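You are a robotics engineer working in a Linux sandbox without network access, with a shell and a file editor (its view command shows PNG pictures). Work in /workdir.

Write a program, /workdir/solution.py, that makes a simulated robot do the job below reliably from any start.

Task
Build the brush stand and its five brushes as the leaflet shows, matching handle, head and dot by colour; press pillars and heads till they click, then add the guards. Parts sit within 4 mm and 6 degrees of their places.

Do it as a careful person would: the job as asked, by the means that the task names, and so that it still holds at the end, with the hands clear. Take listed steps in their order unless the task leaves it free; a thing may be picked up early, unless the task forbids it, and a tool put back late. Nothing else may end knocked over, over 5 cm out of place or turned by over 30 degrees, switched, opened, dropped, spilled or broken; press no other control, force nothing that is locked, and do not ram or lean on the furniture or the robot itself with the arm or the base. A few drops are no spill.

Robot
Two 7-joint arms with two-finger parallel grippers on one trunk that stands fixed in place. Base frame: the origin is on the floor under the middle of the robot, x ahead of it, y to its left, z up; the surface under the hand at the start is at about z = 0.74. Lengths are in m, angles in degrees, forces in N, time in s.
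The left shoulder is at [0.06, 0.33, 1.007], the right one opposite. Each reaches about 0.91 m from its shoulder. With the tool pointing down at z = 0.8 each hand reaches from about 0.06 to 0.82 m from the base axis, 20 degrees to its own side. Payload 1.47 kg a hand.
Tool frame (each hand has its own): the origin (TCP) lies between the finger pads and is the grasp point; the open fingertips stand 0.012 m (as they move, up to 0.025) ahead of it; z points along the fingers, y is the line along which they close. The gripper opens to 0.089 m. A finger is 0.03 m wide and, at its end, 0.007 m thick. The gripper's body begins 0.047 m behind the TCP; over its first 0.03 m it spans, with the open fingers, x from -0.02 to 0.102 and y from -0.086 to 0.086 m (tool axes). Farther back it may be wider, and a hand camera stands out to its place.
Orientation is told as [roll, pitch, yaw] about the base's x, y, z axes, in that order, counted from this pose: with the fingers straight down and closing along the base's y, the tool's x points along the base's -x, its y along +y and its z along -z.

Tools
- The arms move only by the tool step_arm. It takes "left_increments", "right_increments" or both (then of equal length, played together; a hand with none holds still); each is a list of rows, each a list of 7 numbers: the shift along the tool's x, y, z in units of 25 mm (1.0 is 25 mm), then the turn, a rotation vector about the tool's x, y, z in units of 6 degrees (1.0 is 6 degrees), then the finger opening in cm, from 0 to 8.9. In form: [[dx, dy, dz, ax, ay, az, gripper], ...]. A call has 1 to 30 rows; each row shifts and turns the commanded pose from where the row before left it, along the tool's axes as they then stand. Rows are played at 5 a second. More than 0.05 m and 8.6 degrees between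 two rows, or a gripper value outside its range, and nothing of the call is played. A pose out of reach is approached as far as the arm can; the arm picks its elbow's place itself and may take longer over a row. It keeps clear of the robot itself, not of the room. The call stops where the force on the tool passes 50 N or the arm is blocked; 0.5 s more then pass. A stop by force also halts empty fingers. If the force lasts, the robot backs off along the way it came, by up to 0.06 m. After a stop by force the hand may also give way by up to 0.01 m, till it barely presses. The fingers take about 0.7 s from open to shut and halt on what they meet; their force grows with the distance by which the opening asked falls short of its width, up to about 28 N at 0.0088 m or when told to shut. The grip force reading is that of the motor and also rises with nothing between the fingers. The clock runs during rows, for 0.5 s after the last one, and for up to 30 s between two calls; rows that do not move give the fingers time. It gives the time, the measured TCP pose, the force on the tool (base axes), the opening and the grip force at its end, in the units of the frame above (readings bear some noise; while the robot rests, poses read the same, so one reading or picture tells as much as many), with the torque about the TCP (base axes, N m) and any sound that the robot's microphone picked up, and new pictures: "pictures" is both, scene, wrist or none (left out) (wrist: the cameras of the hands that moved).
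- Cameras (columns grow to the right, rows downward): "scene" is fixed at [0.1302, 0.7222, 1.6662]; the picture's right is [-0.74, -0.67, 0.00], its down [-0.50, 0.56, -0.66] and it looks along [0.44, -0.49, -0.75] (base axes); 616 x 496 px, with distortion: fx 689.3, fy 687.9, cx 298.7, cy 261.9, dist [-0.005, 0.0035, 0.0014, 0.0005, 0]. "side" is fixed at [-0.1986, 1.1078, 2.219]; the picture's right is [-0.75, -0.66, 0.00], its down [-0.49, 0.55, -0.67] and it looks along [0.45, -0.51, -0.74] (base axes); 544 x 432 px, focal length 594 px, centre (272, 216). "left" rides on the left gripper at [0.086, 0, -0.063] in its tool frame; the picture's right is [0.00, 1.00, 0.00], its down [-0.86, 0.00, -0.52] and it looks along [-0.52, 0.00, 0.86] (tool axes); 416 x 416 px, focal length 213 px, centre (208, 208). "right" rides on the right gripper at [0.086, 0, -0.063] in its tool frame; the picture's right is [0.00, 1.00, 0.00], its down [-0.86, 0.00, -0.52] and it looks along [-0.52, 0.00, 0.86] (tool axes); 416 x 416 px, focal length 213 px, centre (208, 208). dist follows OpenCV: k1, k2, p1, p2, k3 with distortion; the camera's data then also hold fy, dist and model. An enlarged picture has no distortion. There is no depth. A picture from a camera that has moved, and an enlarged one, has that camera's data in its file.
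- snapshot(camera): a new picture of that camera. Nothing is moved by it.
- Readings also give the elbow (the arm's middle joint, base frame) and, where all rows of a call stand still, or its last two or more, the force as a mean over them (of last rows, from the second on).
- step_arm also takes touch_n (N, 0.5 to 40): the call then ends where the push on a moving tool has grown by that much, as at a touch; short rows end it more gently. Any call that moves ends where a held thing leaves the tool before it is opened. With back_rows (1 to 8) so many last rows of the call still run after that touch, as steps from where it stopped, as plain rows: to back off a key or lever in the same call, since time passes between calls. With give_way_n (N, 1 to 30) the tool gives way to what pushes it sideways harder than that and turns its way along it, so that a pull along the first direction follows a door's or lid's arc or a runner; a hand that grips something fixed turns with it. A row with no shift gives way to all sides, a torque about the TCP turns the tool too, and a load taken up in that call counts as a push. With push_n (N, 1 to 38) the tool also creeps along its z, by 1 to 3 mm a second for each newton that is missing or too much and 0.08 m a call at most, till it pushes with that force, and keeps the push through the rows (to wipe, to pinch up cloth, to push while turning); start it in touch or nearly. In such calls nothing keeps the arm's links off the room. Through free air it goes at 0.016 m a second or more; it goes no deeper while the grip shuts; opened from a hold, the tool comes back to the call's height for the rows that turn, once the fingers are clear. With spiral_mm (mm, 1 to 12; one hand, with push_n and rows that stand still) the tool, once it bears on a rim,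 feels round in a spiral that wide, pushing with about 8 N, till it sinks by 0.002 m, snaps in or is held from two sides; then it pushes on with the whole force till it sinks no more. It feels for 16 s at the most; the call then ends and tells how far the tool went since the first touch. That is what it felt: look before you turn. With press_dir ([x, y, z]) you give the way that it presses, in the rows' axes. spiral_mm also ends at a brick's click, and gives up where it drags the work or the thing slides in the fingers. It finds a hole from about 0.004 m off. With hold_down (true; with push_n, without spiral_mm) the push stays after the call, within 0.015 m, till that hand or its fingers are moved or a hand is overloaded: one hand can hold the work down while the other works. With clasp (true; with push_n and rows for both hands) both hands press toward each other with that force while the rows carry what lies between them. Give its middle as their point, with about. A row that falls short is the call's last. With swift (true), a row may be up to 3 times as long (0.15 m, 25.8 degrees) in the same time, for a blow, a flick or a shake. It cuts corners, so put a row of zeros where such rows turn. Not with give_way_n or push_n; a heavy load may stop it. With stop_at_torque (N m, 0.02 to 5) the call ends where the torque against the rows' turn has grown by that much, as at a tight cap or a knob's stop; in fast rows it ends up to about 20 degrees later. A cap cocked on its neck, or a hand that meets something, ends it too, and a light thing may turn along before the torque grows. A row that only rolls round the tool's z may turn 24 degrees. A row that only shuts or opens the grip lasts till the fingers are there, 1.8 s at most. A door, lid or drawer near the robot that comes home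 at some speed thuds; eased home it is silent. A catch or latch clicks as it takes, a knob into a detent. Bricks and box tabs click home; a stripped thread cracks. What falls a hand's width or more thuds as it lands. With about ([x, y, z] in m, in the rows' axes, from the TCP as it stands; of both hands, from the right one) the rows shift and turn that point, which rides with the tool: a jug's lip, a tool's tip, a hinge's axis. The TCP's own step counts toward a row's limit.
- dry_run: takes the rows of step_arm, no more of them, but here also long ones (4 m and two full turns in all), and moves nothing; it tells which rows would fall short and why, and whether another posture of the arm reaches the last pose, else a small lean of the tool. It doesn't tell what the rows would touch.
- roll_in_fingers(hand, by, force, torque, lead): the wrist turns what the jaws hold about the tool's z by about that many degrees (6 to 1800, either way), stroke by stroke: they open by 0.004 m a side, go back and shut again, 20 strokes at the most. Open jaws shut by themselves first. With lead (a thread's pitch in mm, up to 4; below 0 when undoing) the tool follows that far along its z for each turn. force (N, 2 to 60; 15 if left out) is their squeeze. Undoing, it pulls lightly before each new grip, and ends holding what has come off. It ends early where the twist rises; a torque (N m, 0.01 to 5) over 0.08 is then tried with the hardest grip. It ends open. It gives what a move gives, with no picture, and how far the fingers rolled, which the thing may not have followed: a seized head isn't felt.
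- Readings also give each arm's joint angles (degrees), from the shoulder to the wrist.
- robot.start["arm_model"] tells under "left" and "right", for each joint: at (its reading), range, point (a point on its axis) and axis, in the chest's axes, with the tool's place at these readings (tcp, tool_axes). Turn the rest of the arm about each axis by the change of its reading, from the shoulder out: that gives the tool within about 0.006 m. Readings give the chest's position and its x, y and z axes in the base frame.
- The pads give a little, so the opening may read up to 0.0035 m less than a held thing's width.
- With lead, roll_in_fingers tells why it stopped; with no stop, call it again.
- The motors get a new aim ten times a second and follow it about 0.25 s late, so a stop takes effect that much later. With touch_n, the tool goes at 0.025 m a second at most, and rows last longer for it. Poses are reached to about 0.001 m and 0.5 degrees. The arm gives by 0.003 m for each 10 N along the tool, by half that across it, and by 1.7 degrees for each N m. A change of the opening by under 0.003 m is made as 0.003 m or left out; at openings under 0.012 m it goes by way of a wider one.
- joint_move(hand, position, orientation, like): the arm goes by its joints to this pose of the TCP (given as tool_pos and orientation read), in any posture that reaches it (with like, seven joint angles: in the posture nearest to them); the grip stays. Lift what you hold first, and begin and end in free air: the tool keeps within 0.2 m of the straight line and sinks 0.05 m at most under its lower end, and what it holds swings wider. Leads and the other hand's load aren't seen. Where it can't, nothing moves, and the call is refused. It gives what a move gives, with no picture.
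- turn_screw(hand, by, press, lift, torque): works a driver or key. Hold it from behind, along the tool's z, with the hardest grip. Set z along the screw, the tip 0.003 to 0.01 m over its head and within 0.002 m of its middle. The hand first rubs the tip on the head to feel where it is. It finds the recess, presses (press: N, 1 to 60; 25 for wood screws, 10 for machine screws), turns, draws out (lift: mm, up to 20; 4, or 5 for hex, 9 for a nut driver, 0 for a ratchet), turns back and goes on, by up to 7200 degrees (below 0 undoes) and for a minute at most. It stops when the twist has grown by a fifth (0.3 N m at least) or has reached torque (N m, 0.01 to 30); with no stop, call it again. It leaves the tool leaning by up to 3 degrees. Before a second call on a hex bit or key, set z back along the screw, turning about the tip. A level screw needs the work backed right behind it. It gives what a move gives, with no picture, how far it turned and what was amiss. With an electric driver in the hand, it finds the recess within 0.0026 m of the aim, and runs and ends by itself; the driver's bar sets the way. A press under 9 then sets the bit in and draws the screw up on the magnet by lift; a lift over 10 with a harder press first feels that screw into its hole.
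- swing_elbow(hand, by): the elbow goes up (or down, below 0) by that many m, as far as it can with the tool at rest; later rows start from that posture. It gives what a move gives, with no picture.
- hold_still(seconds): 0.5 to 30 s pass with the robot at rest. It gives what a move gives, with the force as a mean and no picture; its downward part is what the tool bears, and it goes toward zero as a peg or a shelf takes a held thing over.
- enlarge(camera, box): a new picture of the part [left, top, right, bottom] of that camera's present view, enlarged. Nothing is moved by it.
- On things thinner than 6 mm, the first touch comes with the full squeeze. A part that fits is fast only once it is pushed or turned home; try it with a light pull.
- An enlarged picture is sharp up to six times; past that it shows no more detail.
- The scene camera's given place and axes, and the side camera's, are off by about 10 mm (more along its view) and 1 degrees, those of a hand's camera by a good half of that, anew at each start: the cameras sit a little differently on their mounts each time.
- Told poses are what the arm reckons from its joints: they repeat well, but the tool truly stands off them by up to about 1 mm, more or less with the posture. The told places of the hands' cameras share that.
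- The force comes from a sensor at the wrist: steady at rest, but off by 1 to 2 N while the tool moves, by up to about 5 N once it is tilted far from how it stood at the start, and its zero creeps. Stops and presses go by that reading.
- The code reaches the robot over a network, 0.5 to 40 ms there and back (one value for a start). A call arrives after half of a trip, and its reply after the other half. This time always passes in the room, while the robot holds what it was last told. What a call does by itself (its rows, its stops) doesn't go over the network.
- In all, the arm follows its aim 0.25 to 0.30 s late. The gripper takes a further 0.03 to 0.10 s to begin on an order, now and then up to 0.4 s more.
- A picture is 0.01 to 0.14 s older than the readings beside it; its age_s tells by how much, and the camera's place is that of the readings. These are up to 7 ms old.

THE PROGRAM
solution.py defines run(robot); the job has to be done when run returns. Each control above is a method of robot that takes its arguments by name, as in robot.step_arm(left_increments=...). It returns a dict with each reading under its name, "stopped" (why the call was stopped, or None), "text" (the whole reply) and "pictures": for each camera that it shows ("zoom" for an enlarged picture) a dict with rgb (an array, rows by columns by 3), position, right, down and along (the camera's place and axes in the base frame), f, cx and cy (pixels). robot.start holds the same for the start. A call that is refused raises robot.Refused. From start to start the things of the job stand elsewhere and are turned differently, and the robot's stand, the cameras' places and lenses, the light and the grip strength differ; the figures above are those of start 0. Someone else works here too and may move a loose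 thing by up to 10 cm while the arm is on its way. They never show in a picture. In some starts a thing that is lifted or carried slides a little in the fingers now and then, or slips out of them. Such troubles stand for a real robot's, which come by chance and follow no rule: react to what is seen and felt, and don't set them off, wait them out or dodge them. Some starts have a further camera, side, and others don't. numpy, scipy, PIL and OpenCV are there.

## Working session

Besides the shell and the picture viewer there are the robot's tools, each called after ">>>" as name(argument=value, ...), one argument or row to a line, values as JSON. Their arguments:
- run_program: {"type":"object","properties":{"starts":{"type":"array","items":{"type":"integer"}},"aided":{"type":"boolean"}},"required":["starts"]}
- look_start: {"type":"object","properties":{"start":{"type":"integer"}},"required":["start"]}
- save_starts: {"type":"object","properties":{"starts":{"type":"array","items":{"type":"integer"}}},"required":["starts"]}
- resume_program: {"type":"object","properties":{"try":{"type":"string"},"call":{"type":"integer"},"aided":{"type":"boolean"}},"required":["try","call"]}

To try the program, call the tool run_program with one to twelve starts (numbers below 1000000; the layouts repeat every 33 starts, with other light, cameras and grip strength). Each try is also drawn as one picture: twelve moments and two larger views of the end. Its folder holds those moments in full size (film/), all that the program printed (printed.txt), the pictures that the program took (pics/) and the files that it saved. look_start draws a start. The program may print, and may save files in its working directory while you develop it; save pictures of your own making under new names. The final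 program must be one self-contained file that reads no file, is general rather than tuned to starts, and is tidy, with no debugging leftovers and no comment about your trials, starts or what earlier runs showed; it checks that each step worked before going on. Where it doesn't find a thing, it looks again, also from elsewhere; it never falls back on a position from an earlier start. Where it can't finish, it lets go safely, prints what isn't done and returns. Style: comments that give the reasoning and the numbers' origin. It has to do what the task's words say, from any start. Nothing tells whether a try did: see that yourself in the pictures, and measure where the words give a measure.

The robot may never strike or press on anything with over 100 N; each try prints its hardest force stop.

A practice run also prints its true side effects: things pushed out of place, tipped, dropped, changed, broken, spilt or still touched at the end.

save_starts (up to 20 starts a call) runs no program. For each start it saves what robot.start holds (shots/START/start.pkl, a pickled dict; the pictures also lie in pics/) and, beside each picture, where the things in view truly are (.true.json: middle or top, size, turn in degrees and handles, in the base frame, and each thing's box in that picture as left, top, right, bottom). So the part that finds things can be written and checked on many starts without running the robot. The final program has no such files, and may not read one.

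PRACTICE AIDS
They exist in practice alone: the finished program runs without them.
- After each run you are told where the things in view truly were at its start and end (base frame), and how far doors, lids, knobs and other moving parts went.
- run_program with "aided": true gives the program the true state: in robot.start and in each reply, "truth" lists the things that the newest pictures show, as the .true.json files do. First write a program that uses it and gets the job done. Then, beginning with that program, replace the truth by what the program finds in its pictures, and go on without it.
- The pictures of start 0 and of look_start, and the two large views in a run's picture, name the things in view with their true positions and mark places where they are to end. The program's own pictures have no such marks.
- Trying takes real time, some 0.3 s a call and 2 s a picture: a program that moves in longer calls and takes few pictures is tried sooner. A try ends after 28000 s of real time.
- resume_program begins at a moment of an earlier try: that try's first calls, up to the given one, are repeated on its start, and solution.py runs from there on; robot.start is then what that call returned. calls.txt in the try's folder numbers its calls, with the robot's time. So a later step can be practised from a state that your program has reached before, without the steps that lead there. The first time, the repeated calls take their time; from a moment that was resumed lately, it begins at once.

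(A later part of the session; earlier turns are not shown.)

```bash
cd /workdir && sed -n 1,420p prog.py
```

```text
"""Builds the brush stand: pillars, holder plate, handles, heads and guards, in the leaflet's order.

Everything is found in the hand cameras' pictures by laying the outline of a part's model over
the picture's edges. Lengths are in m (part models in mm), angles in degrees, forces in N.
"""
import itertools
from dataclasses import dataclass
from functools import partial

import cv2
import numpy as np
from scipy.optimize import least_squares, linear_sum_assignment
from scipy.spatial.transform import Rotation

MM = 0.001
UP = np.array([0.0, 0.0, 1.0])
FLAT = np.array([1.0, 1.0, 0.0])


class Trouble(Exception):
    """A step did not go as it should; it may be tried again."""


class Unfinished(Exception):
    """A step failed in a way that trying again cannot mend."""


# ---------------------------------------------------------------- geometry

def unit(azimuth):
    a = np.radians(azimuth)
    return np.stack([np.cos(a), np.sin(a), np.zeros_like(a)], -1)


def bearing(vector):
    return np.degrees(np.arctan2(vector[..., 1], vector[..., 0]))


def wrap(angle, period=360):
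    return (angle + period / 2) % period - period / 2


def turn(axis, angle):
    return Rotation.from_rotvec(np.multiply.outer(np.radians(angle), axis)).as_matrix()


def apart(a, b):
    """Distance as seen from above."""
    return np.linalg.norm((a - b)[..., :2], axis=-1)


def at_level(point, z):
    return point * FLAT + z * UP


def ring(radius, count):
    """Points of a level circle and its directions there."""
    angles = (np.arange(count) + 0.5) * 360 / count
    return radius * unit(angles), unit(angles + 90)


def lattice(*axes):
    return np.stack(np.meshgrid(*axes, indexing="ij"), -1).reshape(-1, len(axes))


def span(radius, step):
    return np.arange(-int(radius / step), int(radius / step) + 1) * step


def clearance(a, b):
    """Gap between two rectangles, given by their corners anticlockwise; below 0 if they overlap."""
    return max(((other - one[i]) @ unit(bearing(one[i] - one[i - 1]) - 90)).min()
               for one, other in ((a, b), (b, a)) for i in range(4))


def climb(score, start, steps, rounds=3):
    """Pattern search for the highest score, with the steps halved after each round."""
    best, steps = np.array(start, float), np.array(steps, float)
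    pattern = np.array(list(itertools.product((0, -1, 1), repeat=len(best))))
    for _ in range(rounds):
        for _ in range(8):
            winner = score(best + pattern * steps).argmax()
            best = best + pattern[winner] * steps
            if winner == 0:
                break
        steps /= 2
    return best


# ---------------------------------------------------------------- seeing

def middle_hue(hues):
    """The median, on a circle."""
    return hues[abs(wrap(hues - hues[:, None])).sum(-1).argmin()]


class Camera:
    """What is learnt about a hand camera: its shift and turn on the mount, and its colour cast."""

    def __init__(self):
        self.error, self.white = np.zeros(6), np.ones(3)


@dataclass(frozen=True)
class Tint:
    """A range of hues and saturations."""
    hue: float
    spread: float
    least: float = 0.3
    most: float = 1.0

    @staticmethod
    def among(hue, hues):
        """The hues that are nearer to this one than to the others, and within 25 degrees of it."""
        above, below = (min(25, *((sign * (other - hue)) % 360 / 2 for other in hues if other != hue)) for sign in (1, -1))
        return Tint(hue + (above - below) / 2, (above + below) / 2)


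@dataclass
class Sighting:
    pos: np.ndarray
    yaw: float = 0.0
    score: float = 0.0

    def point(self, x, y=0.0):
        return self.pos + x * unit(self.yaw) + y * unit(self.yaw + 90)


class View:
    """One picture of a hand camera."""

    def __init__(self, picture, camera):
        self.picture, self.camera = picture, camera
        self.rgb = np.float32(picture["rgb"])
        self.smooth = cv2.GaussianBlur(self.rgb, (0, 0), 1)
        self.middle = np.array([picture["cx"], picture["cy"]]) - 0.5   # pixel centres
        self.gradients = {}

    def pose(self, error=None):
        error, told = self.camera.error if error is None else error, self.picture
        axes = np.column_stack([told["right"], told["down"], told["along"]])
        eye = np.array(told["position"]) + axes @ error[:3]
        return eye, axes @ Rotation.from_rotvec(error[3:]).as_matrix()

    def project(self, points, error=None):
        eye, axes = self.pose(error)
        seen = (points - eye) @ axes
        return self.picture["f"] * seen[..., :2] / np.maximum(seen[..., 2:], MM) + self.middle

    def scale(self, point):
        """Pixels per metre at that point."""
        eye, axes = self.pose()
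        return self.picture["f"] / max((point - eye) @ axes[:, 2], MM)

    @staticmethod
    def sample(image, pixels):
        flat = np.float32(pixels.reshape(-1, 2))
        rows = np.pad(flat, ((0, -len(flat) % 1024), (0, 0))).reshape(-1, 1024, 2)   # remap's size limit
        values = cv2.remap(image, rows, None, cv2.INTER_LINEAR).reshape(-1, 3)
        return values[:len(flat)].reshape(*pixels.shape[:-1], 3)

    def edges(self, points, tangents, blur):
        """How well the picture shows an edge along each tangent (-1 to 1), and if it is in view.

        `blur` is in m. The response levels off at a step of some 12 grey values, well above the
        grain, so that a clear guard counts nearly as much as the white base in any light.
        """
        blur = max(1.0, round(2 * blur * self.scale(points.reshape(-1, 3).mean(0))) / 2)
        if blur not in self.gradients:
            smooth = cv2.GaussianBlur(self.rgb, (0, 0), blur)
            # Scharr's weights add up to 32; a blurred step of height h has the slope h / (2.5 blur).
            gx, gy = (cv2.Scharr(smooth, -1, *order) * 2.5 * blur / 32 for order in ((1, 0), (0, 1)))
            self.gradients[blur] = np.dstack([(a * b).mean(-1) for a, b in ((gx, gx), (gx, gy), (gy, gy))])
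        pixels = self.project(points)
        way = self.project(points + 0.1 * MM * tangents) - pixels
        u, v = np.moveaxis(way / (np.linalg.norm(way, axis=-1, keepdims=True) + 1e-9), -1, 0)
        xx, xy, yy = np.moveaxis(self.sample(self.gradients[blur], pixels), -1, 0)
        along = np.sqrt(np.maximum(xx * u * u + 2 * xy * u * v + yy * v * v, 0))
        across = np.sqrt(np.maximum(xx + yy - along ** 2, 0))
        inside = ((pixels > 2) & (pixels < np.array(self.rgb.shape[1::-1]) - 3)).all(-1)
        return (across - along) / (across + along + 12) * inside, inside

    def colours(self, points):
        return self.sample(self.smooth, self.project(points))

    def hues(self, points):
        """Hue and saturation at these points, freed of the camera's colour cast."""
        rgb = np.float32(self.colours(points) / self.camera.white)
        hsv = cv2.cvtColor(rgb.reshape(1, -1, 3), cv2.COLOR_RGB2HSV).reshape(rgb.shape)
        return hsv[..., 0], hsv[..., 1]

    def shows(self, points, tint):
        hue, saturation = self.hues(points)
        return (abs(wrap(hue - tint.hue)) <= tint.spread) & (tint.least <= saturation) & (saturation <= tint.most)


class Board:
    """A flat oblong with circles (x, y, radius) on it, placed by the middle of its top.

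    It may carry another one, `height` above it.
    """

    def __init__(self, length, width, circles=(), carries=None, height=0):
        self.length, self.width, self.circles = length * MM, width * MM, np.array(circles) * MM
        pieces = [(points + [x, y, 0], tangents)
                  for x, y, radius in self.circles for points, tangents in [ring(radius, 16)]]
        corners = self.corners(Sighting(np.zeros(3)))
        for a, b in zip(corners, np.roll(corners, 1, 0)):
            shares = np.linspace(0.07, 0.93, int(apart(a, b) / (8 * MM)))   # the corners are rounded
            pieces.append((a + np.outer(shares, b - a), np.tile(unit(bearing(b - a)), (len(shares), 1))))
        if carries:
            pieces.append((carries.points + height * MM * UP, carries.tangents))
        self.points, self.tangents = (np.vstack(piece) for piece in zip(*pieces))

    def corners(self, place):
        return np.array([place.point(i * self.length / 2, j * self.width / 2)
                         for i, j in ((1, 1), (-1, 1), (-1, -1), (1, -1))])

    def score(self, view, places, rotations, blur):
        axes = np.swapaxes(rotations, -1, -2)
        edges, inside = view.edges(places[:, None] + self.points @ axes, self.tangents @ axes, blur)
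        return edges.sum(-1) / np.maximum(inside.sum(-1), 0.6 * len(self.points))

    def refine(self, view, guess, depth=0.0):
        """The best fit near a guess. With `depth` it may also slide along the line of sight."""
        ray = guess.pos - view.pose()[0]
        axes = np.array([[1, 0, 0], [0, 1, 0], ray / abs(ray[2])])
        fit, grain = np.array([0, 0, 0, guess.yaw]), self.length / 200

        def score(fits, blur):
            return self.score(view, guess.pos + fits[:, :3] @ axes, turn(UP, fits[:, 3]), blur)

        for step in (grain, grain / 4):
            steps = [step, step, 2 * step * bool(depth), np.degrees(2 * step / self.length)]
            fit = climb(lambda fits: score(fits, 0.8 * step), fit, steps)
        return Sighting(guess.pos + fit[:3] @ axes, fit[3], score(fit[None], grain / 4)[0])

    def search(self, view, around, radius, depth=0.0, yaw=0.0, spread=180):
        """The best fit within `radius`, and up to `depth` above or below the level given.

        The edges are mapped on to that level for 12 directions; the outline is then slid over the maps.
        """
        step = self.length / 130
        size, margin = len(span(radius, step)), int(self.length * 0.75 / step)
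        offsets = (np.arange(size + 2 * margin) - size // 2 - margin) * step
        levels, fits = self.points[:, 2], []
        for rise in {-depth, 0.0, depth}:
            grid = (around + lattice(offsets, offsets, [rise])).reshape(len(offsets), -1, 3)
            maps = {z: [cv2.dilate(np.float32(view.edges(grid + z * UP, unit(a), 0.6 * step)[0]), np.ones((2, 2)))
                        for a in range(0, 180, 15)] for z in set(levels)}
            peaks = []
            for angle in yaw + span(spread, 1.25):
                cells = np.ceil(self.points @ turn(UP, angle).T / step).astype(int) + margin
                ways = np.rint((bearing(self.tangents) + angle) / 15).astype(int) % 12
                total = sum(maps[z][k][i:i + size, j:j + size] for (i, j, _), k, z in zip(cells, ways, levels))
                i, j = np.unravel_index(total.argmax(), total.shape)
                peaks.append(Sighting(grid[i + margin, j + margin], angle, total[i, j]))
            fits += [self.refine(view, peak, depth) for peak in sorted(peaks, key=lambda peak: -peak.score)[:3]]
        return max(fits, key=lambda fit: fit.score)


class Turned:
    """An upright round part, placed by the middle of its foot.

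    `barrels` are its cylinders (radius, bottom, top), `rims` its sharp circles (radius, height)
    and `bands` circles on which its colour shows.
    """

    def __init__(self, barrels, rims, bands=(), clear=False):
        self.barrels, self.clear = np.array(barrels) * MM, clear
        self.rims = [(points + z * MM * UP, tangents)
                     for radius, z in rims for points, tangents in [ring(radius * MM, max(12, int(3 * radius)))]]
        self.paint = np.reshape([ring(radius * MM, 16)[0] + z * MM * UP for radius, z in bands], (-1, 3))

    def hides(self, points, eye):
        """Whether the part stands between the eye and these points, all counted from its foot."""
        slope = (eye - points)[:, :2] / (eye - points)[:, 2:]
        nearest = -(points[:, :2] * slope).sum(-1) / ((slope ** 2).sum(-1) + 1e-9)
        hidden = np.zeros(len(points), bool)
        for radius, bottom, top in self.barrels:
            rise = np.clip(nearest, np.maximum(bottom - points[:, 2], 0), top - points[:, 2])
            miss = np.linalg.norm(points[:, :2] + slope * rise[:, None], axis=-1)
            hidden |= (top > points[:, 2] + 0.1 * MM) & (miss < radius - 0.25 * MM)
        return hidden

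    def outline(self, eye):
        """Points and tangents of the rims and flanks that show from an eye, counted from the foot."""
        pieces, away = list(self.rims), np.linalg.norm(eye[:2])
        for radius, bottom, top in self.barrels:
            heights = np.arange(bottom + MM, top, 2 * MM)
            if away > max(0.1 * eye[2], radius):   # from straight above no flank shows
                for side in (-1, 1):
                    flank = radius * unit(bearing(eye) + side * np.degrees(np.arccos(radius / away)))
                    pieces.append((flank + np.outer(heights, UP), np.tile(UP, (len(heights), 1))))
        points, tangents = (np.vstack(piece) for piece in zip(*pieces))
        shown = self.clear | ~self.hides(points, eye)
        return points[shown], tangents[shown]

    def bands(self, eye):
        return self.paint[~self.hides(self.paint, eye)]

    def fit(self, views, foot, shifts, tint=None, axes=np.eye(3), free=None):
        """The best place among `foot` plus `shifts` along `axes`, refined between them.

        The score is the match of the edges, times the share of the bands that has the tint.
        `free` tells which points (base frame) nothing else hides.
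        """
        models = []
        for view in views:
            eye = view.pose()[0] - foot
            points, tangents = self.outline(eye)
            kept = free(foot + points) if free else slice(None)
            models.append((view, points[kept], tangents[kept], self.bands(eye)))

        def score(moves, blur, tint=None):
            feet, total = foot + (moves @ axes)[:, None], 0
            for view, points, tangents, paint in models:
                share = view.shows(feet + paint, tint).mean(-1) if tint else 1
                total += view.edges(feet + points, tangents, blur)[0].mean(-1) * share
            return total / len(views)

        best = shifts[score(shifts, 0.5 * MM, tint).argmax()]
        best = climb(lambda moves: score(moves, 0.25 * MM), best, 0.4 * MM * shifts.any(0))
        return Sighting(foot + best @ axes, score=score(best[None], 0.25 * MM, tint)[0])

    def near(self, views, foot, radius, tint=None, free=None):
        return self.fit(views, foot, lattice(span(radius, MM), span(radius, MM), [0]), tint, free=free)

    def search(self, views, around, radius, tint):
        """The fits in a wide area, best first.

        It is cut into tiles within which the outline hardly changes; those without the tint are skipped.
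        """
        tile, fits = 12 * MM, []
        probes = lattice(span(tile, 3 * MM), span(tile, 3 * MM), [0])[:, None]
        for middle in around + lattice(span(radius + tile, 2 * tile), span(radius + tile, 2 * tile), [0]):
            shares = sum(view.shows(middle + probes + self.bands(view.pose()[0] - middle), tint).mean(-1) for view in views)
            if shares.max() > 0.4 * len(views):
                fits.append(self.near(views, middle, tile, tint))
        distinct = []
        for fit in sorted(fits, key=lambda fit: -fit.score):
            if fit.score > PART_SEEN and all(apart(fit.pos, better.pos) > 2 * tile for better in distinct):
                distinct.append(fit)
        return distinct

    def hue(self, views, foot):
        return middle_hue(np.hstack([view.hues(foot + self.bands(view.pose()[0] - foot))[0] for view in views]))


# ---------------------------------------------------------------- the kit

# Sizes in mm, as measured in close pictures and by touch.
HOLES = np.arange(-2, 3) * 37.0       # along the stand, from its middle
PEGS = np.array([-100.0, 100.0])
DOT_ROW = -23.0                       # across the stand
TRAY = Board(280, 280)
BASE = Board(226, 60, [(x, 0, 6.1) for x in HOLES] + [(x, DOT_ROW, 5.5) for x in HOLES])
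PLATE = Board(222, 32, [(x, 0, 7) for x in HOLES] + [(x, 0, 4.5) for x in PEGS])
# With the plate on, the five holes of both are hidden or filled.
STAND = Board(226, 60, [(x, DOT_ROW, 5.5) for x in HOLES], Board(222, 32, [(x, 0, 4.5) for x in PEGS]), height=42)
PEG = Turned([(4, 0, 7)], [(4, 0), (2.5, 9)])
HOLE = Turned([], [(7, 0)])
PILLAR = Turned([(8, 0, 36), (4, 36, 43)], [(8, 0), (8, 36), (4, 36), (2.5, 45)], [(8, 18), (6, 36)])
HANDLE = Turned([(6.5, 52, 80), (4, 80, 86)], [(6.5, 80), (4, 80), (2.65, 88)],   # what stands out of a rack
                [(6.5, 60), (6.5, 72), (5.3, 80)])
WHOLE_HANDLE = Turned([(6.5, 24, 80), (4, 80, 86)], [(5, 0), (6.5, 80), (4, 80), (2.65, 88)])
HEAD = Turned([(11, 1.5, 9.5), (8, 9.5, 19), (6.5, 19, 34)], [(11, 1.6), (11, 9.5), (8, 10)], [(11, 6), (9.5, 9.5)])
GUARD = Turned([(11, 1.5, 41)], [(11, 1.5), (9.6, 1.2), (11, 41), (9.1, 40.6)], [(6, 41)], clear=True)
COPPER = Tint(20, spread=18, least=0.35)
COLOURED = Tint(0, spread=180)
COLOURLESS = Tint(0, spread=180, least=0.0, most=0.3)

TABLE = 0.74                          # given with the task
TRAY_FLOOR = TABLE + 4 * MM
TRAY_RIM = TABLE + 12 * MM
BASE_TOP = TABLE + 16 * MM
PLATE_LOOSE = TABLE + 19 * MM         # its top, as it lies on its rests in the tray
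PLATE_TOP = TABLE + 58 * MM
PLATE_THICKNESS = 6 * MM
PEG_HEIGHT = 9 * MM


@dataclass(frozen=True)
class Kind:
    """How one kind of round part is taken and fitted."""
    name: str
    shape: Turned
    held: Turned             # its shape as seen in the fingers
    target: Turned           # what it goes on to or into
    target_level: float      # where the foot of that is
    seat: float              # the level of its own foot when fitted
    entry: float             # how far above the seat it first meets the target
    height: float
    width: float             # where the fingers hold it
    tips: float              # the fingertips' height above its foot
    clicks: bool = False
    crowded: bool = False    # as wide as the gaps in the row, so the fingers must not close along it


PILLARS = Kind("pillar", PILLAR, PILLAR, PEG, BASE_TOP, seat=BASE_TOP, entry=PEG_HEIGHT,
               height=45 * MM, width=16 * MM, tips=16 * MM, clicks=True)
# The fingertips stay 10 mm above the rack and the plate, both 50 mm over the handle's foot.
HANDLES = Kind("handle", HANDLE, WHOLE_HANDLE, HOLE, PLATE_TOP, seat=TABLE + 8 * MM, entry=50 * MM,
               height=88 * MM, width=13 * MM, tips=60 * MM)
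# A head is held by its ferrule, just above the 9.5 mm collar, which then takes the push.
HEADS = Kind("head", HEAD, HEAD, HANDLE, HANDLES.seat, seat=TABLE + 88 * MM, entry=8 * MM,
             height=46 * MM, width=16 * MM, tips=11.5 * MM, clicks=True, crowded=True)
GUARDS = Kind("guard", GUARD, GUARD, HEAD, HEADS.seat, seat=HEADS.seat + 9.5 * MM, entry=37 * MM,
              height=41 * MM, width=22 * MM, tips=22 * MM, crowded=True)

# Least scores of a true fit. A clean outline gives about 0.75, a chance fit under 0.2.
BOARD_SEEN = 0.5
BOARD_GLIMPSED = 0.25        # partly hidden, where it is known to be
PART_SEEN = 0.12
TARGET_SEEN = 0.3            # no colour counts here, and the stand is full of circles


# ---------------------------------------------------------------- moving

FINGERTIPS = 0.025           # ahead of the TCP, with the fingers nearly shut
```

```bash
cd /workdir && sed -n 420,780p prog.py
```

```text
FINGERTIPS = 0.025           # ahead of the TCP, with the fingers nearly shut
WIDE_OPEN = 0.089
HOP = 8 * MM                 # a descent long enough to take up the play in the joints
# The hand camera on its mount, as given with the task: place, axes (right, down, along), pixels.
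EYE = np.array([0.086, 0.0, -0.063])
EYE_AXES = np.array([[0, 1, 0], [-0.855, 0, -0.519], [-0.519, 0, 0.855]])
FOCAL, PIXELS = 213, 416


def pointing(azimuth, lean=0.0, toward=None):
    """Fingers down with the camera on the side of `azimuth`, leaning that way or `toward` another."""
    upright = np.column_stack([unit(azimuth), unit(azimuth - 90), -UP])
    return turn(unit((azimuth if toward is None else toward) - 90), lean) @ upright


class Arm:
    def __init__(self, robot, side):
        self.robot, self.side, self.camera = robot, side, Camera()
        self.sign = 1 if side == "left" else -1
        self.shoulder = np.array(robot.start["chest position"]) + [0.06, 0.33 * self.sign, 0]
        self.ready = np.array([0.6, 0.28 * self.sign, TABLE + 0.29]), pointing(0, 20)
        self.clicked = False
        self.taken_from = None       # the pose and opening with which to put back what is held
        self.read(robot.start)
        self.aim, self.opening = self.rot, WIDE_OPEN   # as commanded

    def read(self, reply):
        angles = reply[self.side + "_orientation"]
        self.rot = Rotation.from_euler("xyz", angles, degrees=True).as_matrix() @ pointing(180)
        self.pos = np.array(reply[self.side + "_tool_pos"])
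        self.push = reply[self.side + "_wrist_force"][2]
        self.width = reply[self.side + "_grip_width"]
        self.joints = reply[self.side + "_joint angles"]
        self.clicked |= any(line.startswith("heard") and "snap" in line for line in reply["text"].splitlines())

    def outward(self, pos):
        return bearing(pos - self.shoulder)

    def reaches(self, pos, rot, margin=0.012):
        """From the arm's model: the wrist lies 0.247 m behind the TCP and 0.076 m beside the tool's
        axis, and gets 0.649 m from the shoulder."""
        wrist = pos - 0.247 * rot[:, 2] - self.shoulder
        along = wrist @ rot[:, 2]
        return np.hypot(along, np.linalg.norm(wrist - along * rot[:, 2]) - 0.076) < 0.649 - margin

    def within_reach(self, pos, rot):
        """The nearest place toward the shoulder, on the same level, that the arm can take."""
        inward = -unit(self.outward(pos))
        return next((place for place in pos + np.outer(np.arange(0, 0.5, 0.002), inward)
                     if self.reaches(place, rot, margin=0.005)), pos)

    def play(self, changes, step=0.04, **options):
        """Command shifts (base axes), each with the orientation it ends in. Tells why it stopped.

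        Orientations are counted from the commanded one, not the measured one: to correct the
        arm's half degree of play would jolt the hand by more than the parts' clearance.
        """
        rows, turning = [], False
        for shift, rot in changes:
            twist = Rotation.from_matrix(self.aim.T @ rot).as_rotvec(degrees=True)
            turning |= np.linalg.norm(twist) > 0.01
            count = int(max(np.linalg.norm(shift) / step, np.linalg.norm(twist) / 8)) + 1
            for _ in range(count):   # rows count in 25 mm, 6 degrees and cm
                row = *(self.aim.T @ shift / count / 0.025), *(twist / count / 6), round(self.opening * 100, 2)
                rows.append([float(value) for value in row])
                self.aim = self.aim @ Rotation.from_rotvec(twist / count, degrees=True).as_matrix()
        for first in range(0, len(rows), 30):
            reply = self.robot.step_arm(**{self.side + "_increments": rows[first:first + 30]}, **options)
            self.read(reply)
            stopped = reply["stopped"] or ("out of reach" if "out of reach" in reply["text"] else None)
            if stopped:
                self.aim = self.rot if turning else self.aim
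                return stopped
        return None

    def move(self, *poses, **options):
        """Go through these poses in free air."""
        places = [self.pos] + [pos for pos, _ in poses]
        stopped = self.play(zip(np.diff(places, axis=0), (rot for _, rot in poses)), **options)
        if stopped and (stopped != "out of reach" or np.linalg.norm(self.pos - places[-1]) > 4 * MM):
            raise Trouble(f"the {self.side} hand was stopped on its way ({stopped})")

    def travel(self, pos, rot, level):
        """Up to `level`, across, and down to the pose."""
        start = self.within_reach(at_level(self.pos, max(self.pos[2], level)), self.aim)
        end = self.within_reach(at_level(pos, max(pos[2], level)), rot)
        # The last joint ends with the camera facing the shoulder, so turn by way of the far side.
        before, after = (self.outward(place) + wrap(bearing(axes[:, 0]) - self.outward(place))
                         for place, axes in ((start, self.aim), (end, rot)))
        halfway = turn(UP, (after - before) / 2) @ self.aim
        detour = [(self.within_reach((start + end) / 2, halfway), halfway)] if abs(after - before) > 120 else []
        self.move((start, self.aim), *detour, (end, rot), (pos, rot))

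    def rise(self, level):
        if level > self.pos[2]:
            self.move((self.within_reach(at_level(self.pos, level), self.aim), self.aim))

    def settle(self, pos):
        """Come to rest within 0.4 mm of a place, if it can be done.

        The joints' play is worth about a millimetre and depends on the way they last turned. So
        each try ends with the same short descent, and mends only part of the last one's miss.
        """
        for share in (1, 0.7, 0.7, 0.7):
            spot = at_level(self.pos + share * (pos - self.pos), pos[2])
            self.move((spot + HOP * UP, self.aim), (spot, self.aim))
            if apart(self.pos, pos) < 0.4 * MM:
                break

    def lower(self, level, force=3):
        """Straight down to that level or to the first touch. Tells how far above the level it ended."""
        self.play([((level - self.pos[2]) * UP, self.aim)], step=0.005, touch_n=force)
        return self.pos[2] - level

    def grip(self, opening):
        self.opening = min(opening, WIDE_OPEN)
        self.play([(np.zeros(3), self.aim)])

    def take(self, pos, width, name):
        """Come down on a thing with the fingers open round it, and shut them."""
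        self.settle(at_level(pos, self.pos[2] - HOP))
        if self.lower(pos[2], force=4) > 3 * MM:
            raise Trouble(f"the fingers met something above the {name}")
        self.taken_from = self.pos, self.aim, self.opening
        self.grip(0)
        if abs(self.width - width) > 2 * MM:
            self.release(self.taken_from[2])
            raise Trouble(f"the fingers missed the {name}")

    def release(self, opening):
        self.grip(opening)
        self.taken_from = None

    def bring_down(self, goal, entry):
        """Lower what is held, which first meets its place `entry` above the TCP's goal.
        Tells how far above that goal it came to rest."""
        self.clicked = False
        self.settle(goal + (entry + 4 * MM) * UP)
        self.lower(goal[2] - 4 * MM)
        return self.pos[2] - goal[2]

    def press(self):
        """Push down step by step till it clicks, then take the load off.

        Under load the hand slips outward by a sixth of each step and tips a little, which would
        drag the stand along; each step makes up for it.
        """
        start, aim, rot, pushed = self.pos, self.aim, self.rot, np.zeros(3)
        while not self.clicked and self.push < 45 and start[2] - self.pos[2] < 0.014 and pushed[2] > -0.07:
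            depth = 3 * MM if self.push < 34 else 2 * MM   # about 2.6 N a step; the arm stops at 50 N
            shift = 0.6 * (start - self.pos) * FLAT - depth * (UP + 0.18 * unit(self.outward(start)))
            tipped = Rotation.from_matrix(rot @ self.rot.T).as_rotvec()
            pushed += shift
            if self.play([(shift, Rotation.from_rotvec(0.6 * tipped).as_matrix() @ self.aim)]):
                return   # after a stop by force the arm has eased off by itself
        self.play([((self.pos[2] + MM - start[2]) * UP - pushed, aim)], step=0.015)

    def look(self, point=None, radius=None):
        """A picture with the arm at rest: all of it, or enlarged on a point."""
        self.read(self.robot.hold_still(seconds=0.5))
        if point is None:
            return View(self.robot.snapshot(camera=self.side)["pictures"][self.side], self.camera)
        seen = EYE_AXES @ (self.rot.T @ (point - self.pos) - EYE)
        half = np.clip(FOCAL * radius / seen[2], PIXELS / 12, PIXELS / 2 - 1)   # sharp up to six times
        middle = np.clip(FOCAL * seen[:2] / seen[2] + PIXELS / 2, half, PIXELS - half)
        box = [float(v) for v in (*(middle - half), *(middle + half))]
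        return View(self.robot.enlarge(camera=self.side, box=box)["pictures"]["zoom"], self.camera)

    def overlook(self, point, radius=None, aside=0.0):
        """A picture from high up. From 0.1 m short of the point, leaning by 20 degrees, the camera
        takes in a whole tray beyond the fingers."""
        rot = pointing(0, 20)
        pos = self.within_reach(at_level(point, TABLE + 0.28) + [-0.1, aside, 0], rot)
        self.travel(pos, rot, level=TABLE + 0.24)
        return self.look(point if radius else None, radius)

    def unfold(self):
        """From any posture to the one the job is done in: elbow up, every joint far from its ends."""
        pos, rot = self.ready
        angles = Rotation.from_matrix(rot @ pointing(180).T).as_euler("xyz", degrees=True)
        self.read(self.robot.joint_move(hand=self.side, position=pos.tolist(), orientation=angles.tolist(),
                                        like=[0, 0, 0, 100, 0, 75, 0]))
        self.aim = rot

    def unwind(self):
        """While the upper arm stands upright, the first and third joints can wind against each
        other, until one is at its end."""
        if abs(self.joints[2]) > 45:
            self.travel(*self.ready, level=TABLE + 0.24)
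            self.unfold()

    def park(self):
        """High up on its own side, out of the other arm's way."""
        pos = np.array([0.45, 0.5 * self.sign, TABLE + 0.29])
        if apart(self.pos, pos) > 0.01:
            self.travel(pos, pointing(0), level=TABLE + 0.24)


# ---------------------------------------------------------------- the job

CLEAR = GUARDS.seat + GUARDS.height + 0.012   # a level above all that stands on the table
ROUND_ABOUT = np.array([[0, 0, 0], [0, 0.12, 0], [0, -0.12, 0], [0.1, 0, 0], [-0.1, 0, 0]])
NUDGE = 0.1                                   # how far someone may have moved a thing
LOOSE = 7 * MM                                # fingers let go by no more, with neighbours 37 mm away
HOME = 3 * MM                                 # resting no higher over its seat, a part is in


def circles_seen(view, base):
    """The base's holes and dots that show clearly: their places on the base and in the picture."""
    places, pixels = [], []
    for x, y, radius in BASE.circles:
        circle = Turned([], [(radius / MM, 0)]).near([view], base.point(x, y), 2 * MM)
        if circle.score > 0.45:
            places.append([x, y, 0])
            pixels.append(view.project(circle.pos))
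    return np.reshape(places, (-1, 3)), np.reshape(pixels, (-1, 2))


def calibrate(views, sightings):
    """Solve for the camera's error on its mount and the base's place together.

    Also tells the misfit that remains, in the worst of the views.
    """
    circles = [circles_seen(view, base) for view, base in zip(views, sightings)]
    noise = 0.3 * MM

    def misfits(fit):
        pos, axes = np.array([*fit[6:8], BASE_TOP]), turn(UP, fit[8]).T
        return [(view.project(pos + places @ axes, fit[:6]) - pixels).ravel() / view.scale(pos)
                for view, (places, pixels) in zip(views, circles)]

    def residuals(fit):   # the task gives the mounts as good to some 5 mm and 0.01 rad
        return np.concatenate([*(misfit / noise for misfit in misfits(fit)), fit[:3] / 0.005, fit[3:6] / 0.01])

    guess = np.r_[np.zeros(6), sightings[0].pos[:2], sightings[0].yaw]
    fit = least_squares(residuals, guess, loss="soft_l1", x_scale=[MM] * 3 + [0.003] * 3 + [MM, MM, 0.3]).x
    worst = max(np.median(abs(misfit)) if len(misfit) else np.inf for misfit in misfits(fit))
    return fit[:6], Sighting(np.array([*fit[6:8], BASE_TOP]), fit[8]), worst


def read_dots(views, base):
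    """The dots' hues along the base. The base itself is white, which tells the camera's colour cast;
    the darkest picture of it is the least burnt out."""
    bare = np.array([base.point(x * MM, -DOT_ROW * MM) for x in HOLES])
    views[0].camera.white = min((np.median(view.colours(bare), axis=0) for view in views), key=max)
    dots = np.array([base.point(x * MM, DOT_ROW * MM) + ring(3 * MM, 12)[0] for x in HOLES])
    return np.array([middle_hue(hues) for hues in np.hstack([view.hues(dots)[0] for view in views])])


def match_colours(hues, dots):
    """For each dot, the tint of its part.

    Glare bends the hues on the white base by half the way from orange to yellow, but keeps their
    order; so the parts are shared out among the dots all at once.
    """
    gaps = abs(wrap(hues - dots[:, None]))
    pairs = linear_sum_assignment(gaps ** 2)
    if gaps[pairs].max() > 60:
        raise Trouble("the parts' colours do not match the dots")
    return [Tint.among(hue, hues) for hue in hues[pairs[1]]]


def least_lean(arm, grips, margin=0.012):
    """The first of these grips, each a list of poses, of which the arm reaches every pose."""
    for poses in grips:
        if all(arm.reaches(pos, rot, margin) for pos, rot in poses):
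            return poses
    raise Trouble(f"the {arm.side} arm cannot reach that far")


def grip_offset(kind, rot):
    """From a part's foot to the TCP. Leaning fingertips dip on one side, so they stay higher."""
    dip = kind.width / 2 * np.tan(np.arccos(min(-rot[2, 2], 1)))
    return (kind.tips + dip) * UP - FINGERTIPS * rot[:, 2]


def between_fingers(arm):
    return lambda points: abs((points - arm.pos) @ arm.rot[:, 1]) < arm.width / 2 + MM


class Job:
    def __init__(self, robot):
        self.arms = [Arm(robot, "left"), Arm(robot, "right")]
        self.trays = {}          # by arm
        self.dots = {}           # by arm: the dots' hues along the stand, as its camera sees them
        self.tints = {GUARDS: [COLOURLESS] * len(HOLES)}   # by kind: how its parts look, along the stand
        self.stand = None        # the base's top
        self.plated = False
        self.builder = self.finisher = None   # the arms on the plate's side and on the heads' side
        self.surveys = {}        # by arm: two pictures of its tray
        self.emptied = []        # places where those pictures show a part that has been taken since
        self.misled = []         # places where a part seemed to be but could not be taken

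    def use(self, arm):
        for other in self.arms:
            if other is not arm:
                other.park()
        arm.unwind()

    # ------------------------------------------------------------ finding things

    def find_board(self, arm, board, name, around, radius, zoom, least=BOARD_SEEN, **turned):
        """Look for a flat thing from above, and from round about if it does not show."""
        depth = 0.0 if arm in self.dots else 7 * MM   # a camera not yet calibrated misjudges the level
        for shift in ROUND_ABOUT:
            found = board.search(arm.overlook(around + shift, zoom), around + shift, radius, depth, **turned)
            if found.score > least:
                return Sighting(at_level(found.pos, around[2]), found.yaw)
        raise Trouble(f"the {name} is not to be seen")

    def find_trays(self):
        for arm in self.arms:
            arm.unfold()
        for arm in self.arms:
            self.use(arm)
            ahead = np.array([0.7, 0.28 * arm.sign, TRAY_RIM])   # the middle of that arm's reach on the table
            self.trays[arm] = self.find_board(arm, TRAY, "tray", ahead, 0.25, zoom=None)

    def find_stand(self, arm):
        if self.plated:   # the plate may hide the dots, so its ends are told apart by how it stood before
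            self.stand = self.find_board(arm, STAND, "stand", self.stand.pos, 0.13, 0.21, BOARD_GLIMPSED,
                                         yaw=self.stand.yaw, spread=45)
        else:
            around = self.stand.pos if self.stand else sum(tray.pos for tray in self.trays.values()) / 2
            self.stand = self.find_board(arm, BASE, "base", at_level(around, BASE_TOP), 0.15, 0.22)

    def learn_camera(self, arm):
        """Calibrate a hand camera on the base, and read the dots with it.

        Views from three sides part the camera's shift from the base's place; two far apart
        give its turn.
        """
        self.use(arm)
        if self.stand is None:
            self.find_stand(arm)
        middle, outward = self.stand.pos, arm.outward(self.stand.pos)
        views = [arm.overlook(middle, 0.15, aside=0.08)]
        for side in (80, 0, -80):
            rot = pointing(outward + side, 20, toward=outward)
            arm.travel(arm.within_reach(middle - 0.1 * rot[:, 2], rot), rot, level=0)
            views.append(arm.look(middle, 0.12))
        views.append(arm.overlook(middle, 0.15, aside=-0.08))
        sightings = [BASE.search(view, middle, 0.03, 7 * MM, self.stand.yaw, spread=4) for view in views]
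        error, stand, misfit = calibrate(views, sightings)
        if min(base.score for base in sightings) < BOARD_GLIMPSED or misfit > MM:
            self.find_stand(arm)
            raise Trouble("the base did not keep still")
        arm.camera.error, self.stand = error, stand
        self.dots[arm] = read_dots(views[::4], stand)
        self.trays[arm] = self.find_board(arm, TRAY, "tray", self.trays[arm].pos, 0.05, 0.2)

    def share_work(self):
        """The arm on the plate's side builds the frame; the other has the heads and guards."""
        scores = {}
        for arm in self.arms[::-1]:
            self.use(arm)
            around = at_level(self.trays[arm].pos, PLATE_LOOSE)
            scores[arm] = PLATE.search(arm.overlook(around, 0.2), around, 0.15, spread=90).score
        self.finisher, self.builder = sorted(self.arms, key=scores.get)

    def sight_parts(self, arm, kind, tint, count=1):
```

```bash
cd /workdir && sed -n 780,1120p prog.py
```

```text
    def sight_parts(self, arm, kind, tint, count=1):
        """The feet of at least that many parts, best first, on the arm's tray or else near it.

        Two pictures 0.18 m apart agree only on a part of the right height.
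        """
        around = at_level(self.trays[arm].pos, TRAY_FLOOR)
        for radius in (TRAY.length / 2, TRAY.length / 2 + NUDGE):
            if arm not in self.surveys or radius > TRAY.length / 2:
                self.surveys[arm] = [arm.overlook(around, radius + 0.04, aside) for aside in (0.09, -0.09)]
            views, others = self.surveys[arm], self.emptied + [self.stand.point(x * MM) for x in (*HOLES, *PEGS)]
            if kind is PILLARS:   # the plate and the orange handle have their hue, and stronger edges
                plate = PLATE.search(views[0], at_level(around, PLATE_LOOSE), radius, spread=90)
                others += [plate.point(x) for x, _, _ in PLATE.circles if plate.score > BOARD_SEEN]
                others += [handle.pos for handle in HANDLE.search(views, around, radius, tint)[:1]]
            feet = [fit.pos for fit in kind.shape.search(views, around, radius, tint)
                    if all(apart(fit.pos, other) > 0.03 for other in others)]
            if len(feet) >= count:
                return feet
        raise Trouble(f"a {kind.name} is not to be seen")

    def sort_parts(self, arm, kind):
        """Learn which of the five coloured parts belongs to which dot."""
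        self.use(arm)
        self.surveys, self.emptied = {}, []
        feet = self.sight_parts(arm, kind, COLOURED, len(HOLES))[:len(HOLES)]
        hues = np.array([kind.shape.hue(self.surveys[arm], foot) for foot in feet])
        self.tints[kind] = match_colours(hues, self.dots[arm])

    def find_part(self, arm, kind, tint):
        """The foot of the part to take, and the side from which the fingers have room beside it."""
        foot, *others = sorted(self.sight_parts(arm, kind, tint),
                               key=lambda foot: sum(apart(foot, spot) < 0.01 for spot in self.misled))

        def room(azimuth):   # half a finger and half a guard are 26 mm
            fingers = foot + (kind.width / 2 + 0.012) * unit(azimuth + np.array([90, -90]))
            return min([0.027] + [apart(fingers, other).min() for other in others])

        on_tray = cv2.pointPolygonTest(np.float32(TRAY.corners(self.trays[arm])[:, :2]), tuple(foot[:2]), False) > 0
        return (at_level(foot, TRAY_FLOOR if on_tray else TABLE),
                max(arm.outward(foot) + np.array([0, 25, -25, 50, -50, 75, -75]), key=room))

    # ------------------------------------------------------------ the base

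    def better_place(self):
        """The nearest place for the base at which both hands can work upright, or as good as there is.

        It must lie between the trays, where the table is known to be free, and so must the way there.
        """
        trays = [TRAY.corners(tray) for tray in self.trays.values()]
        room = cv2.convexHull(np.float32(np.vstack([*trays, BASE.corners(self.stand)])[:, :2]))
        moves = lattice(span(0.2, 0.01), span(0.12, 0.01), [0], np.arange(-90, 91, 10))
        places, along = self.stand.pos + moves[:, :3], unit(self.stand.yaw + moves[:, 3])
        farthest = np.max([apart(places + x * MM * along, arm.shoulder)
                           for arm, row in ((self.builder, PEGS), (self.finisher, HOLES)) for x in row], axis=0)
        # An upright hand at carrying height reaches 0.69 m. Little gain is not worth a move.
        costs = np.maximum(farthest, 0.66) + 0.1 * apart(places, self.stand.pos) + 1e-4 * abs(moves[:, 3])
        costs[~moves.any(1)] -= 0.01

        def is_free(move, share, gap, overhang):
            corners = BASE.corners(Sighting(self.stand.pos + share * move[:3], self.stand.yaw + share * move[3]))
            return (min(clearance(corners, tray) for tray in trays) > gap
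                    and min(cv2.pointPolygonTest(room, tuple(corner[:2]), True) for corner in corners) > -overhang)

        for move in moves[costs.argsort()]:
            if not move.any() or (is_free(move, 1, 0.015, MM) and all(is_free(move, k / 5, 0, 0.01) for k in (1, 2, 3, 4))):
                return move[:3], move[3]

    def set_base(self):
        shift, twist = self.better_place()
        if not shift.any() and not twist:
            return
        arm = min(self.arms, key=lambda arm: apart(self.stand.pos, arm.shoulder))
        self.use(arm)
        ahead = arm.outward(self.stand.pos) - twist / 2
        azimuth = ahead + wrap(self.stand.yaw - ahead, 180)

        def grip(lean):   # the tips, 20 mm ahead at this opening, go 11 mm down its 16 mm side
            rot = pointing(azimuth, lean)
            pos = self.stand.pos + (0.012 * np.sin(np.radians(lean)) - 0.011) * UP - 0.02 * rot[:, 2]
            return [(pos, rot), (pos + 0.05 * UP, rot)]

        (pos, rot), hover = least_lean(arm, map(grip, range(0, 32, 2)))
        arm.opening = WIDE_OPEN
        arm.travel(*hover, level=CLEAR + FINGERTIPS)
        seen = BASE.refine(arm.look(self.stand.pos, 0.12), self.stand)
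        if seen.score < BOARD_GLIMPSED or apart(seen.pos, self.stand.pos) > 4 * MM:
            self.find_stand(arm)
            raise Trouble("the base is not where it was")
        arm.take(pos, BASE.width, "base")
        arm.taken_from = None   # whatever happens, it is set down where it then is
        goal = self.stand.pos + shift + turn(UP, twist) @ (pos - self.stand.pos)
        try:
            arm.move((pos + 0.02 * UP, rot), (goal + 0.02 * UP, turn(UP, twist) @ rot), step=0.02)
        finally:
            self.stand = Sighting(at_level(arm.pos, BASE_TOP), self.stand.yaw + twist)
            arm.lower(pos[2] - 3 * MM, force=8)   # more than its weight, 6 N, which comes off the hand first
            arm.release(BASE.width + 0.025)
        self.find_stand(arm)

    # ------------------------------------------------------------ the plate

    def take_plate(self, arm):
        """Take it across its middle, leaning sideways as little as the reach allows.

        Beyond 18 degrees the far fingertip would miss its 6 mm edge.
        """
        around = at_level(self.trays[arm].pos, PLATE_LOOSE)
        plate = self.find_board(arm, PLATE, "plate", around, 0.15, 0.2)
        outward = arm.outward(plate.pos)
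        azimuth = outward - 90 * arm.sign + wrap(plate.yaw - outward + 90 * arm.sign, 180)

        def grip(lean):   # upright, the tips go 4.5 mm below it; leaning, the near one dips by itself
            rot = pointing(azimuth, lean, toward=azimuth + 90 * arm.sign)
            past = max(4 * MM, 7.5 * MM - lean * 0.7 * MM)
            pos = plate.pos - PLATE_THICKNESS / 2 * UP + (past - 0.0235) * rot[:, 2]
            return [(pos, rot), (pos + 0.025 * UP, rot)]

        (pos, rot), hover = least_lean(arm, map(grip, range(19)), margin=0.005)
        arm.opening = PLATE.width + 0.012
        arm.travel(arm.within_reach(pos + 0.06 * UP, rot), rot, level=CLEAR + FINGERTIPS)
        seen = PLATE.refine(arm.look(plate.pos, 0.13), plate)
        if seen.score < BOARD_GLIMPSED:
            raise Trouble("the plate is not where it was")
        arm.move((hover[0] + seen.pos - plate.pos, rot))
        arm.take(pos + seen.pos - plate.pos, PLATE.width, "plate")
        middle, axes = arm.rot.T @ (seen.pos - arm.pos), arm.rot.T @ turn(UP, seen.yaw)
        arm.move((arm.pos + 0.02 * UP, rot))
        return middle, axes

    def see_held_plate(self, arm, view, middle, axes):
        """Where the plate now is in the fingers: it may have slid, swivelled or tipped along its length."""
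        pos, rot = arm.pos + arm.rot @ middle, arm.rot @ axes

        def poses(fits):
            return pos + fits[:, :3], turn(UP, fits[:, 3]) @ turn(rot[:, 1], fits[:, 4]) @ rot

        fit = np.zeros(5)
        for step in (1.5 * MM, 0.4 * MM):
            fit = climb(lambda fits: PLATE.score(view, *poses(fits), 0.8 * step), fit, [step] * 3 + [step / (2 * MM)] * 2)
        if PLATE.score(view, *poses(fit[None]), 0.3 * MM)[0] < BOARD_GLIMPSED:
            raise Trouble("the plate has shifted in the fingers")
        pos, rot = (value[0] for value in poses(fit[None]))
        return arm.rot.T @ (pos - arm.pos), arm.rot.T @ rot

    def fit_plate(self):
        arm = self.builder
        self.use(arm)
        middle, axes = self.take_plate(arm)
        level = HANDLES.height + TRAY_FLOOR + 0.05   # the TCP, with the plate clear of the handles in their rack
        yaw = bearing(arm.rot @ axes[:, 0])

        def levelled():
            """The orientation in which the plate lies level and along the stand."""
            return turn(UP, yaw + wrap(self.stand.yaw - yaw, 180)) @ axes.T

        for _ in range(4):
            # Held 80 mm to the near side, the plate lets the camera see the base too.
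            rot, outward = levelled(), arm.outward(self.stand.pos)
            beside = -0.08 * unit(outward + wrap(self.stand.yaw + 90 - outward, 180))
            arm.travel(at_level(self.stand.pos + beside, PLATE_TOP + 0.04) - rot @ middle, rot, level)
            view = arm.look(at_level(self.stand.pos + beside / 2, PLATE_TOP + 0.02), 0.13)
            middle, axes = self.see_held_plate(arm, view, middle, axes)
            base = BASE.refine(view, self.stand)
            if base.score < BOARD_GLIMPSED:
                self.find_stand(arm)
                continue
            self.stand = base
            arm.move((arm.pos - beside, levelled()))
            if arm.bring_down(at_level(base.pos, PLATE_TOP) - arm.rot @ middle, PEG_HEIGHT) < HOME:
                break
        else:
            raise Trouble("the plate does not go on to the pillars")
        arm.release(PLATE.width + 0.01)
        arm.rise(arm.pos[2] + 0.07)
        self.plated = True
        top = Sighting(at_level(self.stand.pos, PLATE_TOP), self.stand.yaw)
        seen = PLATE.refine(arm.look(top.pos, 0.13), top)
        if seen.score < BOARD_GLIMPSED or apart(seen.pos, top.pos) > 4 * MM:
            raise Unfinished("the plate did not stay on the pillars")

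    # ------------------------------------------------------------ the round parts

    def plan_grip(self, arm, kind, foot, side, seat):
        """The hand's orientations for taking and for fitting a part: the same lean, so it stays upright.

        In a crowded row the fingers close across the row, but 20 to 40 degrees off square, so
        that the next brush does not hide the target from the camera.
        """
        azimuths = arm.outward(seat) + np.array(sorted(range(-80, 81, 5), key=abs))
        if kind.crowded:
            azimuths = azimuths[abs(abs(wrap(azimuths - self.stand.yaw, 180)) - 30) <= 10]

        def grip(lean):
            rots = pointing(side, lean), pointing(azimuths[0], lean)
            return [(at_level(place, level) + grip_offset(kind, rot), rot)
                    for place, rot in zip((foot, seat), rots) for level in (place[2], CLEAR)]

        poses = least_lean(arm, map(grip, range(0, 32, 2)))
        return poses[0][1], poses[2][1]

    def take_part(self, arm, kind, foot, rot, tint):
        """Tells where the part's foot is in the tool's frame."""
        offset, radius = grip_offset(kind, rot), max(0.035, 0.6 * kind.height)
        arm.opening = kind.width + 0.016
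        arm.travel(foot + offset + (kind.height - kind.tips + 0.015) * UP, rot, level=CLEAR + FINGERTIPS)
        seen = kind.shape.near([arm.look(foot + kind.height / 2 * UP, radius)], foot, 0.012, tint)
        if seen.score < PART_SEEN or apart(seen.pos, foot) > 8 * MM:
            raise Trouble(f"the {kind.name} is not where it was seen")
        arm.take(seen.pos + offset, kind.width, kind.name)
        hold = arm.rot.T @ (seen.pos - arm.pos)
        arm.move((arm.pos + 0.02 * UP, rot), step=0.01)   # gently off its peg
        return hold

    def see_held_part(self, arm, kind, hold):
        """Where the part now is in the fingers. One picture cannot tell a slide downward from one
        toward the camera; it is taken to be downward, as its weight pulls."""
        foot = arm.pos + arm.rot @ hold
        view = arm.look(foot + kind.height / 2 * UP, max(0.035, 0.6 * kind.height))
        slides = lattice([0], span(1.5 * MM, 0.5 * MM), np.arange(-12, 3, 0.5) * MM)
        seen = kind.held.fit([view], foot, slides, axes=np.array([arm.rot[:, 0], arm.rot[:, 1], UP]),
                             free=between_fingers(arm))
        if seen.score < PART_SEEN:
            raise Trouble(f"the {kind.name} has shifted in the fingers")
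        return arm.rot.T @ (seen.pos - arm.pos)

    def see_target(self, arm, kind, seat, hold):
        foot = arm.pos + arm.rot @ hold
        view = arm.look(seat + (kind.entry - 0.01) * UP, 0.035)
        eye = view.pose()[0]
        return kind.target.near([view], at_level(seat, kind.target_level), 8 * MM,
                                free=lambda points: ~kind.held.hides(points - foot, eye - foot))

    def insert(self, arm, kind, foot, hold):
        """Put the part in the fingers down with its foot there. Tells whether it went home."""
        short = arm.bring_down(foot - arm.rot @ hold, kind.entry)
        if kind.clicks:
            arm.press()
            return arm.clicked
        if not HOME < short < kind.entry - 0.015:
            return short < HOME
        # It is well in, but caught on a rim. Let loose, it centres itself and drops.
        arm.grip(kind.width + LOOSE)
        view = arm.look(foot + (kind.height - 0.015) * UP, 0.045)
        heights = lattice(span(MM, MM), span(MM, MM), np.arange(0, short + 2 * MM, 0.5 * MM))
        seen = kind.shape.fit([view], foot, heights, free=between_fingers(arm))
        if seen.pos[2] - foot[2] < HOME:
            return True
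        arm.lower(seen.pos[2] - (arm.rot @ hold)[2])
        arm.grip(0)
        return False

    def fit_part(self, arm, kind, x, tint):
        def seat():
            return at_level(self.stand.point(x * MM), kind.seat)

        self.use(arm)
        foot, side = self.find_part(arm, kind, tint)
        taking, fitting = self.plan_grip(arm, kind, foot, side, seat())
        self.misled.append(foot)
        hold = self.take_part(arm, kind, foot, taking, tint)
        self.emptied.append(self.misled.pop())
        for nudge in (0, 0, MM, -MM):   # along the line of sight, where the pictures tell least
            # From 25 mm above the entry, the camera sees the target past the part in the fingers.
            arm.travel(seat() + (kind.entry + 0.025) * UP - fitting @ hold, fitting, level=CLEAR - (fitting @ hold)[2])
            hold = self.see_held_part(arm, kind, hold)
            target = self.see_target(arm, kind, seat(), hold)
            if target.score < TARGET_SEEN:
                self.find_stand(arm)
                continue
            self.stand.pos = self.stand.pos + (target.pos - seat()) * FLAT
            if self.insert(arm, kind, seat() + nudge * arm.rot[:, 0] * FLAT, hold):
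                break
        else:
            raise Trouble(f"the {kind.name} does not go into its place")
        arm.release(kind.width + LOOSE)
        arm.rise(arm.pos[2] + kind.height - kind.tips + 0.02)
        view = arm.look(seat() + kind.height / 2 * UP, max(0.035, 0.6 * kind.height))
        seen = kind.shape.near([view], seat(), 8 * MM)
        if seen.score < PART_SEEN or apart(seen.pos, seat()) > 4 * MM:
            raise Unfinished(f"the {kind.name} did not stay in its place")

    # ------------------------------------------------------------ the whole

    def steps(self):
        """The steps by name, in the leaflet's order; each is worked out when its turn comes."""
        yield "finding the trays", self.find_trays
        for arm in self.arms[::-1]:
            yield f"calibrating the {arm.side} camera", partial(self.learn_camera, arm)
        yield "finding the plate", self.share_work
        yield "setting the base", self.set_base
        for x in PEGS:
            yield "the pillars", partial(self.fit_part, self.builder, PILLARS, x, COPPER)
        yield "the plate", self.fit_plate
        for arm, kind in ((self.builder, HANDLES), (self.finisher, HEADS), (self.finisher, GUARDS)):
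            if kind not in self.tints:
                yield f"sorting the {kind.name}s", partial(self.sort_parts, arm, kind)
            # From near to far, so that the side the camera looks from is still free.
            for i in sorted(range(5), key=lambda i: apart(self.stand.point(HOLES[i] * MM), arm.shoulder)):
                yield f"the {kind.name}s", partial(self.fit_part, arm, kind, HOLES[i], self.tints[kind][i])

    def let_go(self):
        """Put back what is still held, and lift the hands clear."""
        for arm in self.arms:
            if arm.taken_from and arm.width > 5 * MM:
                pos, rot, opening = arm.taken_from
                arm.travel(arm.within_reach(pos + 0.06 * UP, rot), rot, level=pos[2] + CLEAR - TRAY_FLOOR)
                arm.settle(pos + 0.02 * UP)
                arm.lower(pos[2] - 0.01)
                arm.grip(opening)
            arm.taken_from = None
            arm.rise(CLEAR + FINGERTIPS)

    def attempt(self, step, tries=4):
        for left in range(tries - 1, -1, -1):
            try:
                return step()
            except Trouble:
                if not left:
                    raise
                self.let_go()
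                self.surveys, self.emptied = {}, []


def run(robot):
    job, name = Job(robot), None
    try:
        for name, step in job.steps():
            job.attempt(step)
        print("The brush stand is built.")
    except (Trouble, Unfinished, robot.Refused) as trouble:
        print(f"Not done: {name} and all that comes after; {trouble}.")
    try:
        job.let_go()
        for arm in job.arms:
            arm.park()
    except (Trouble, robot.Refused) as trouble:
        print(f"The hands could not be cleared: {trouble}.")
```

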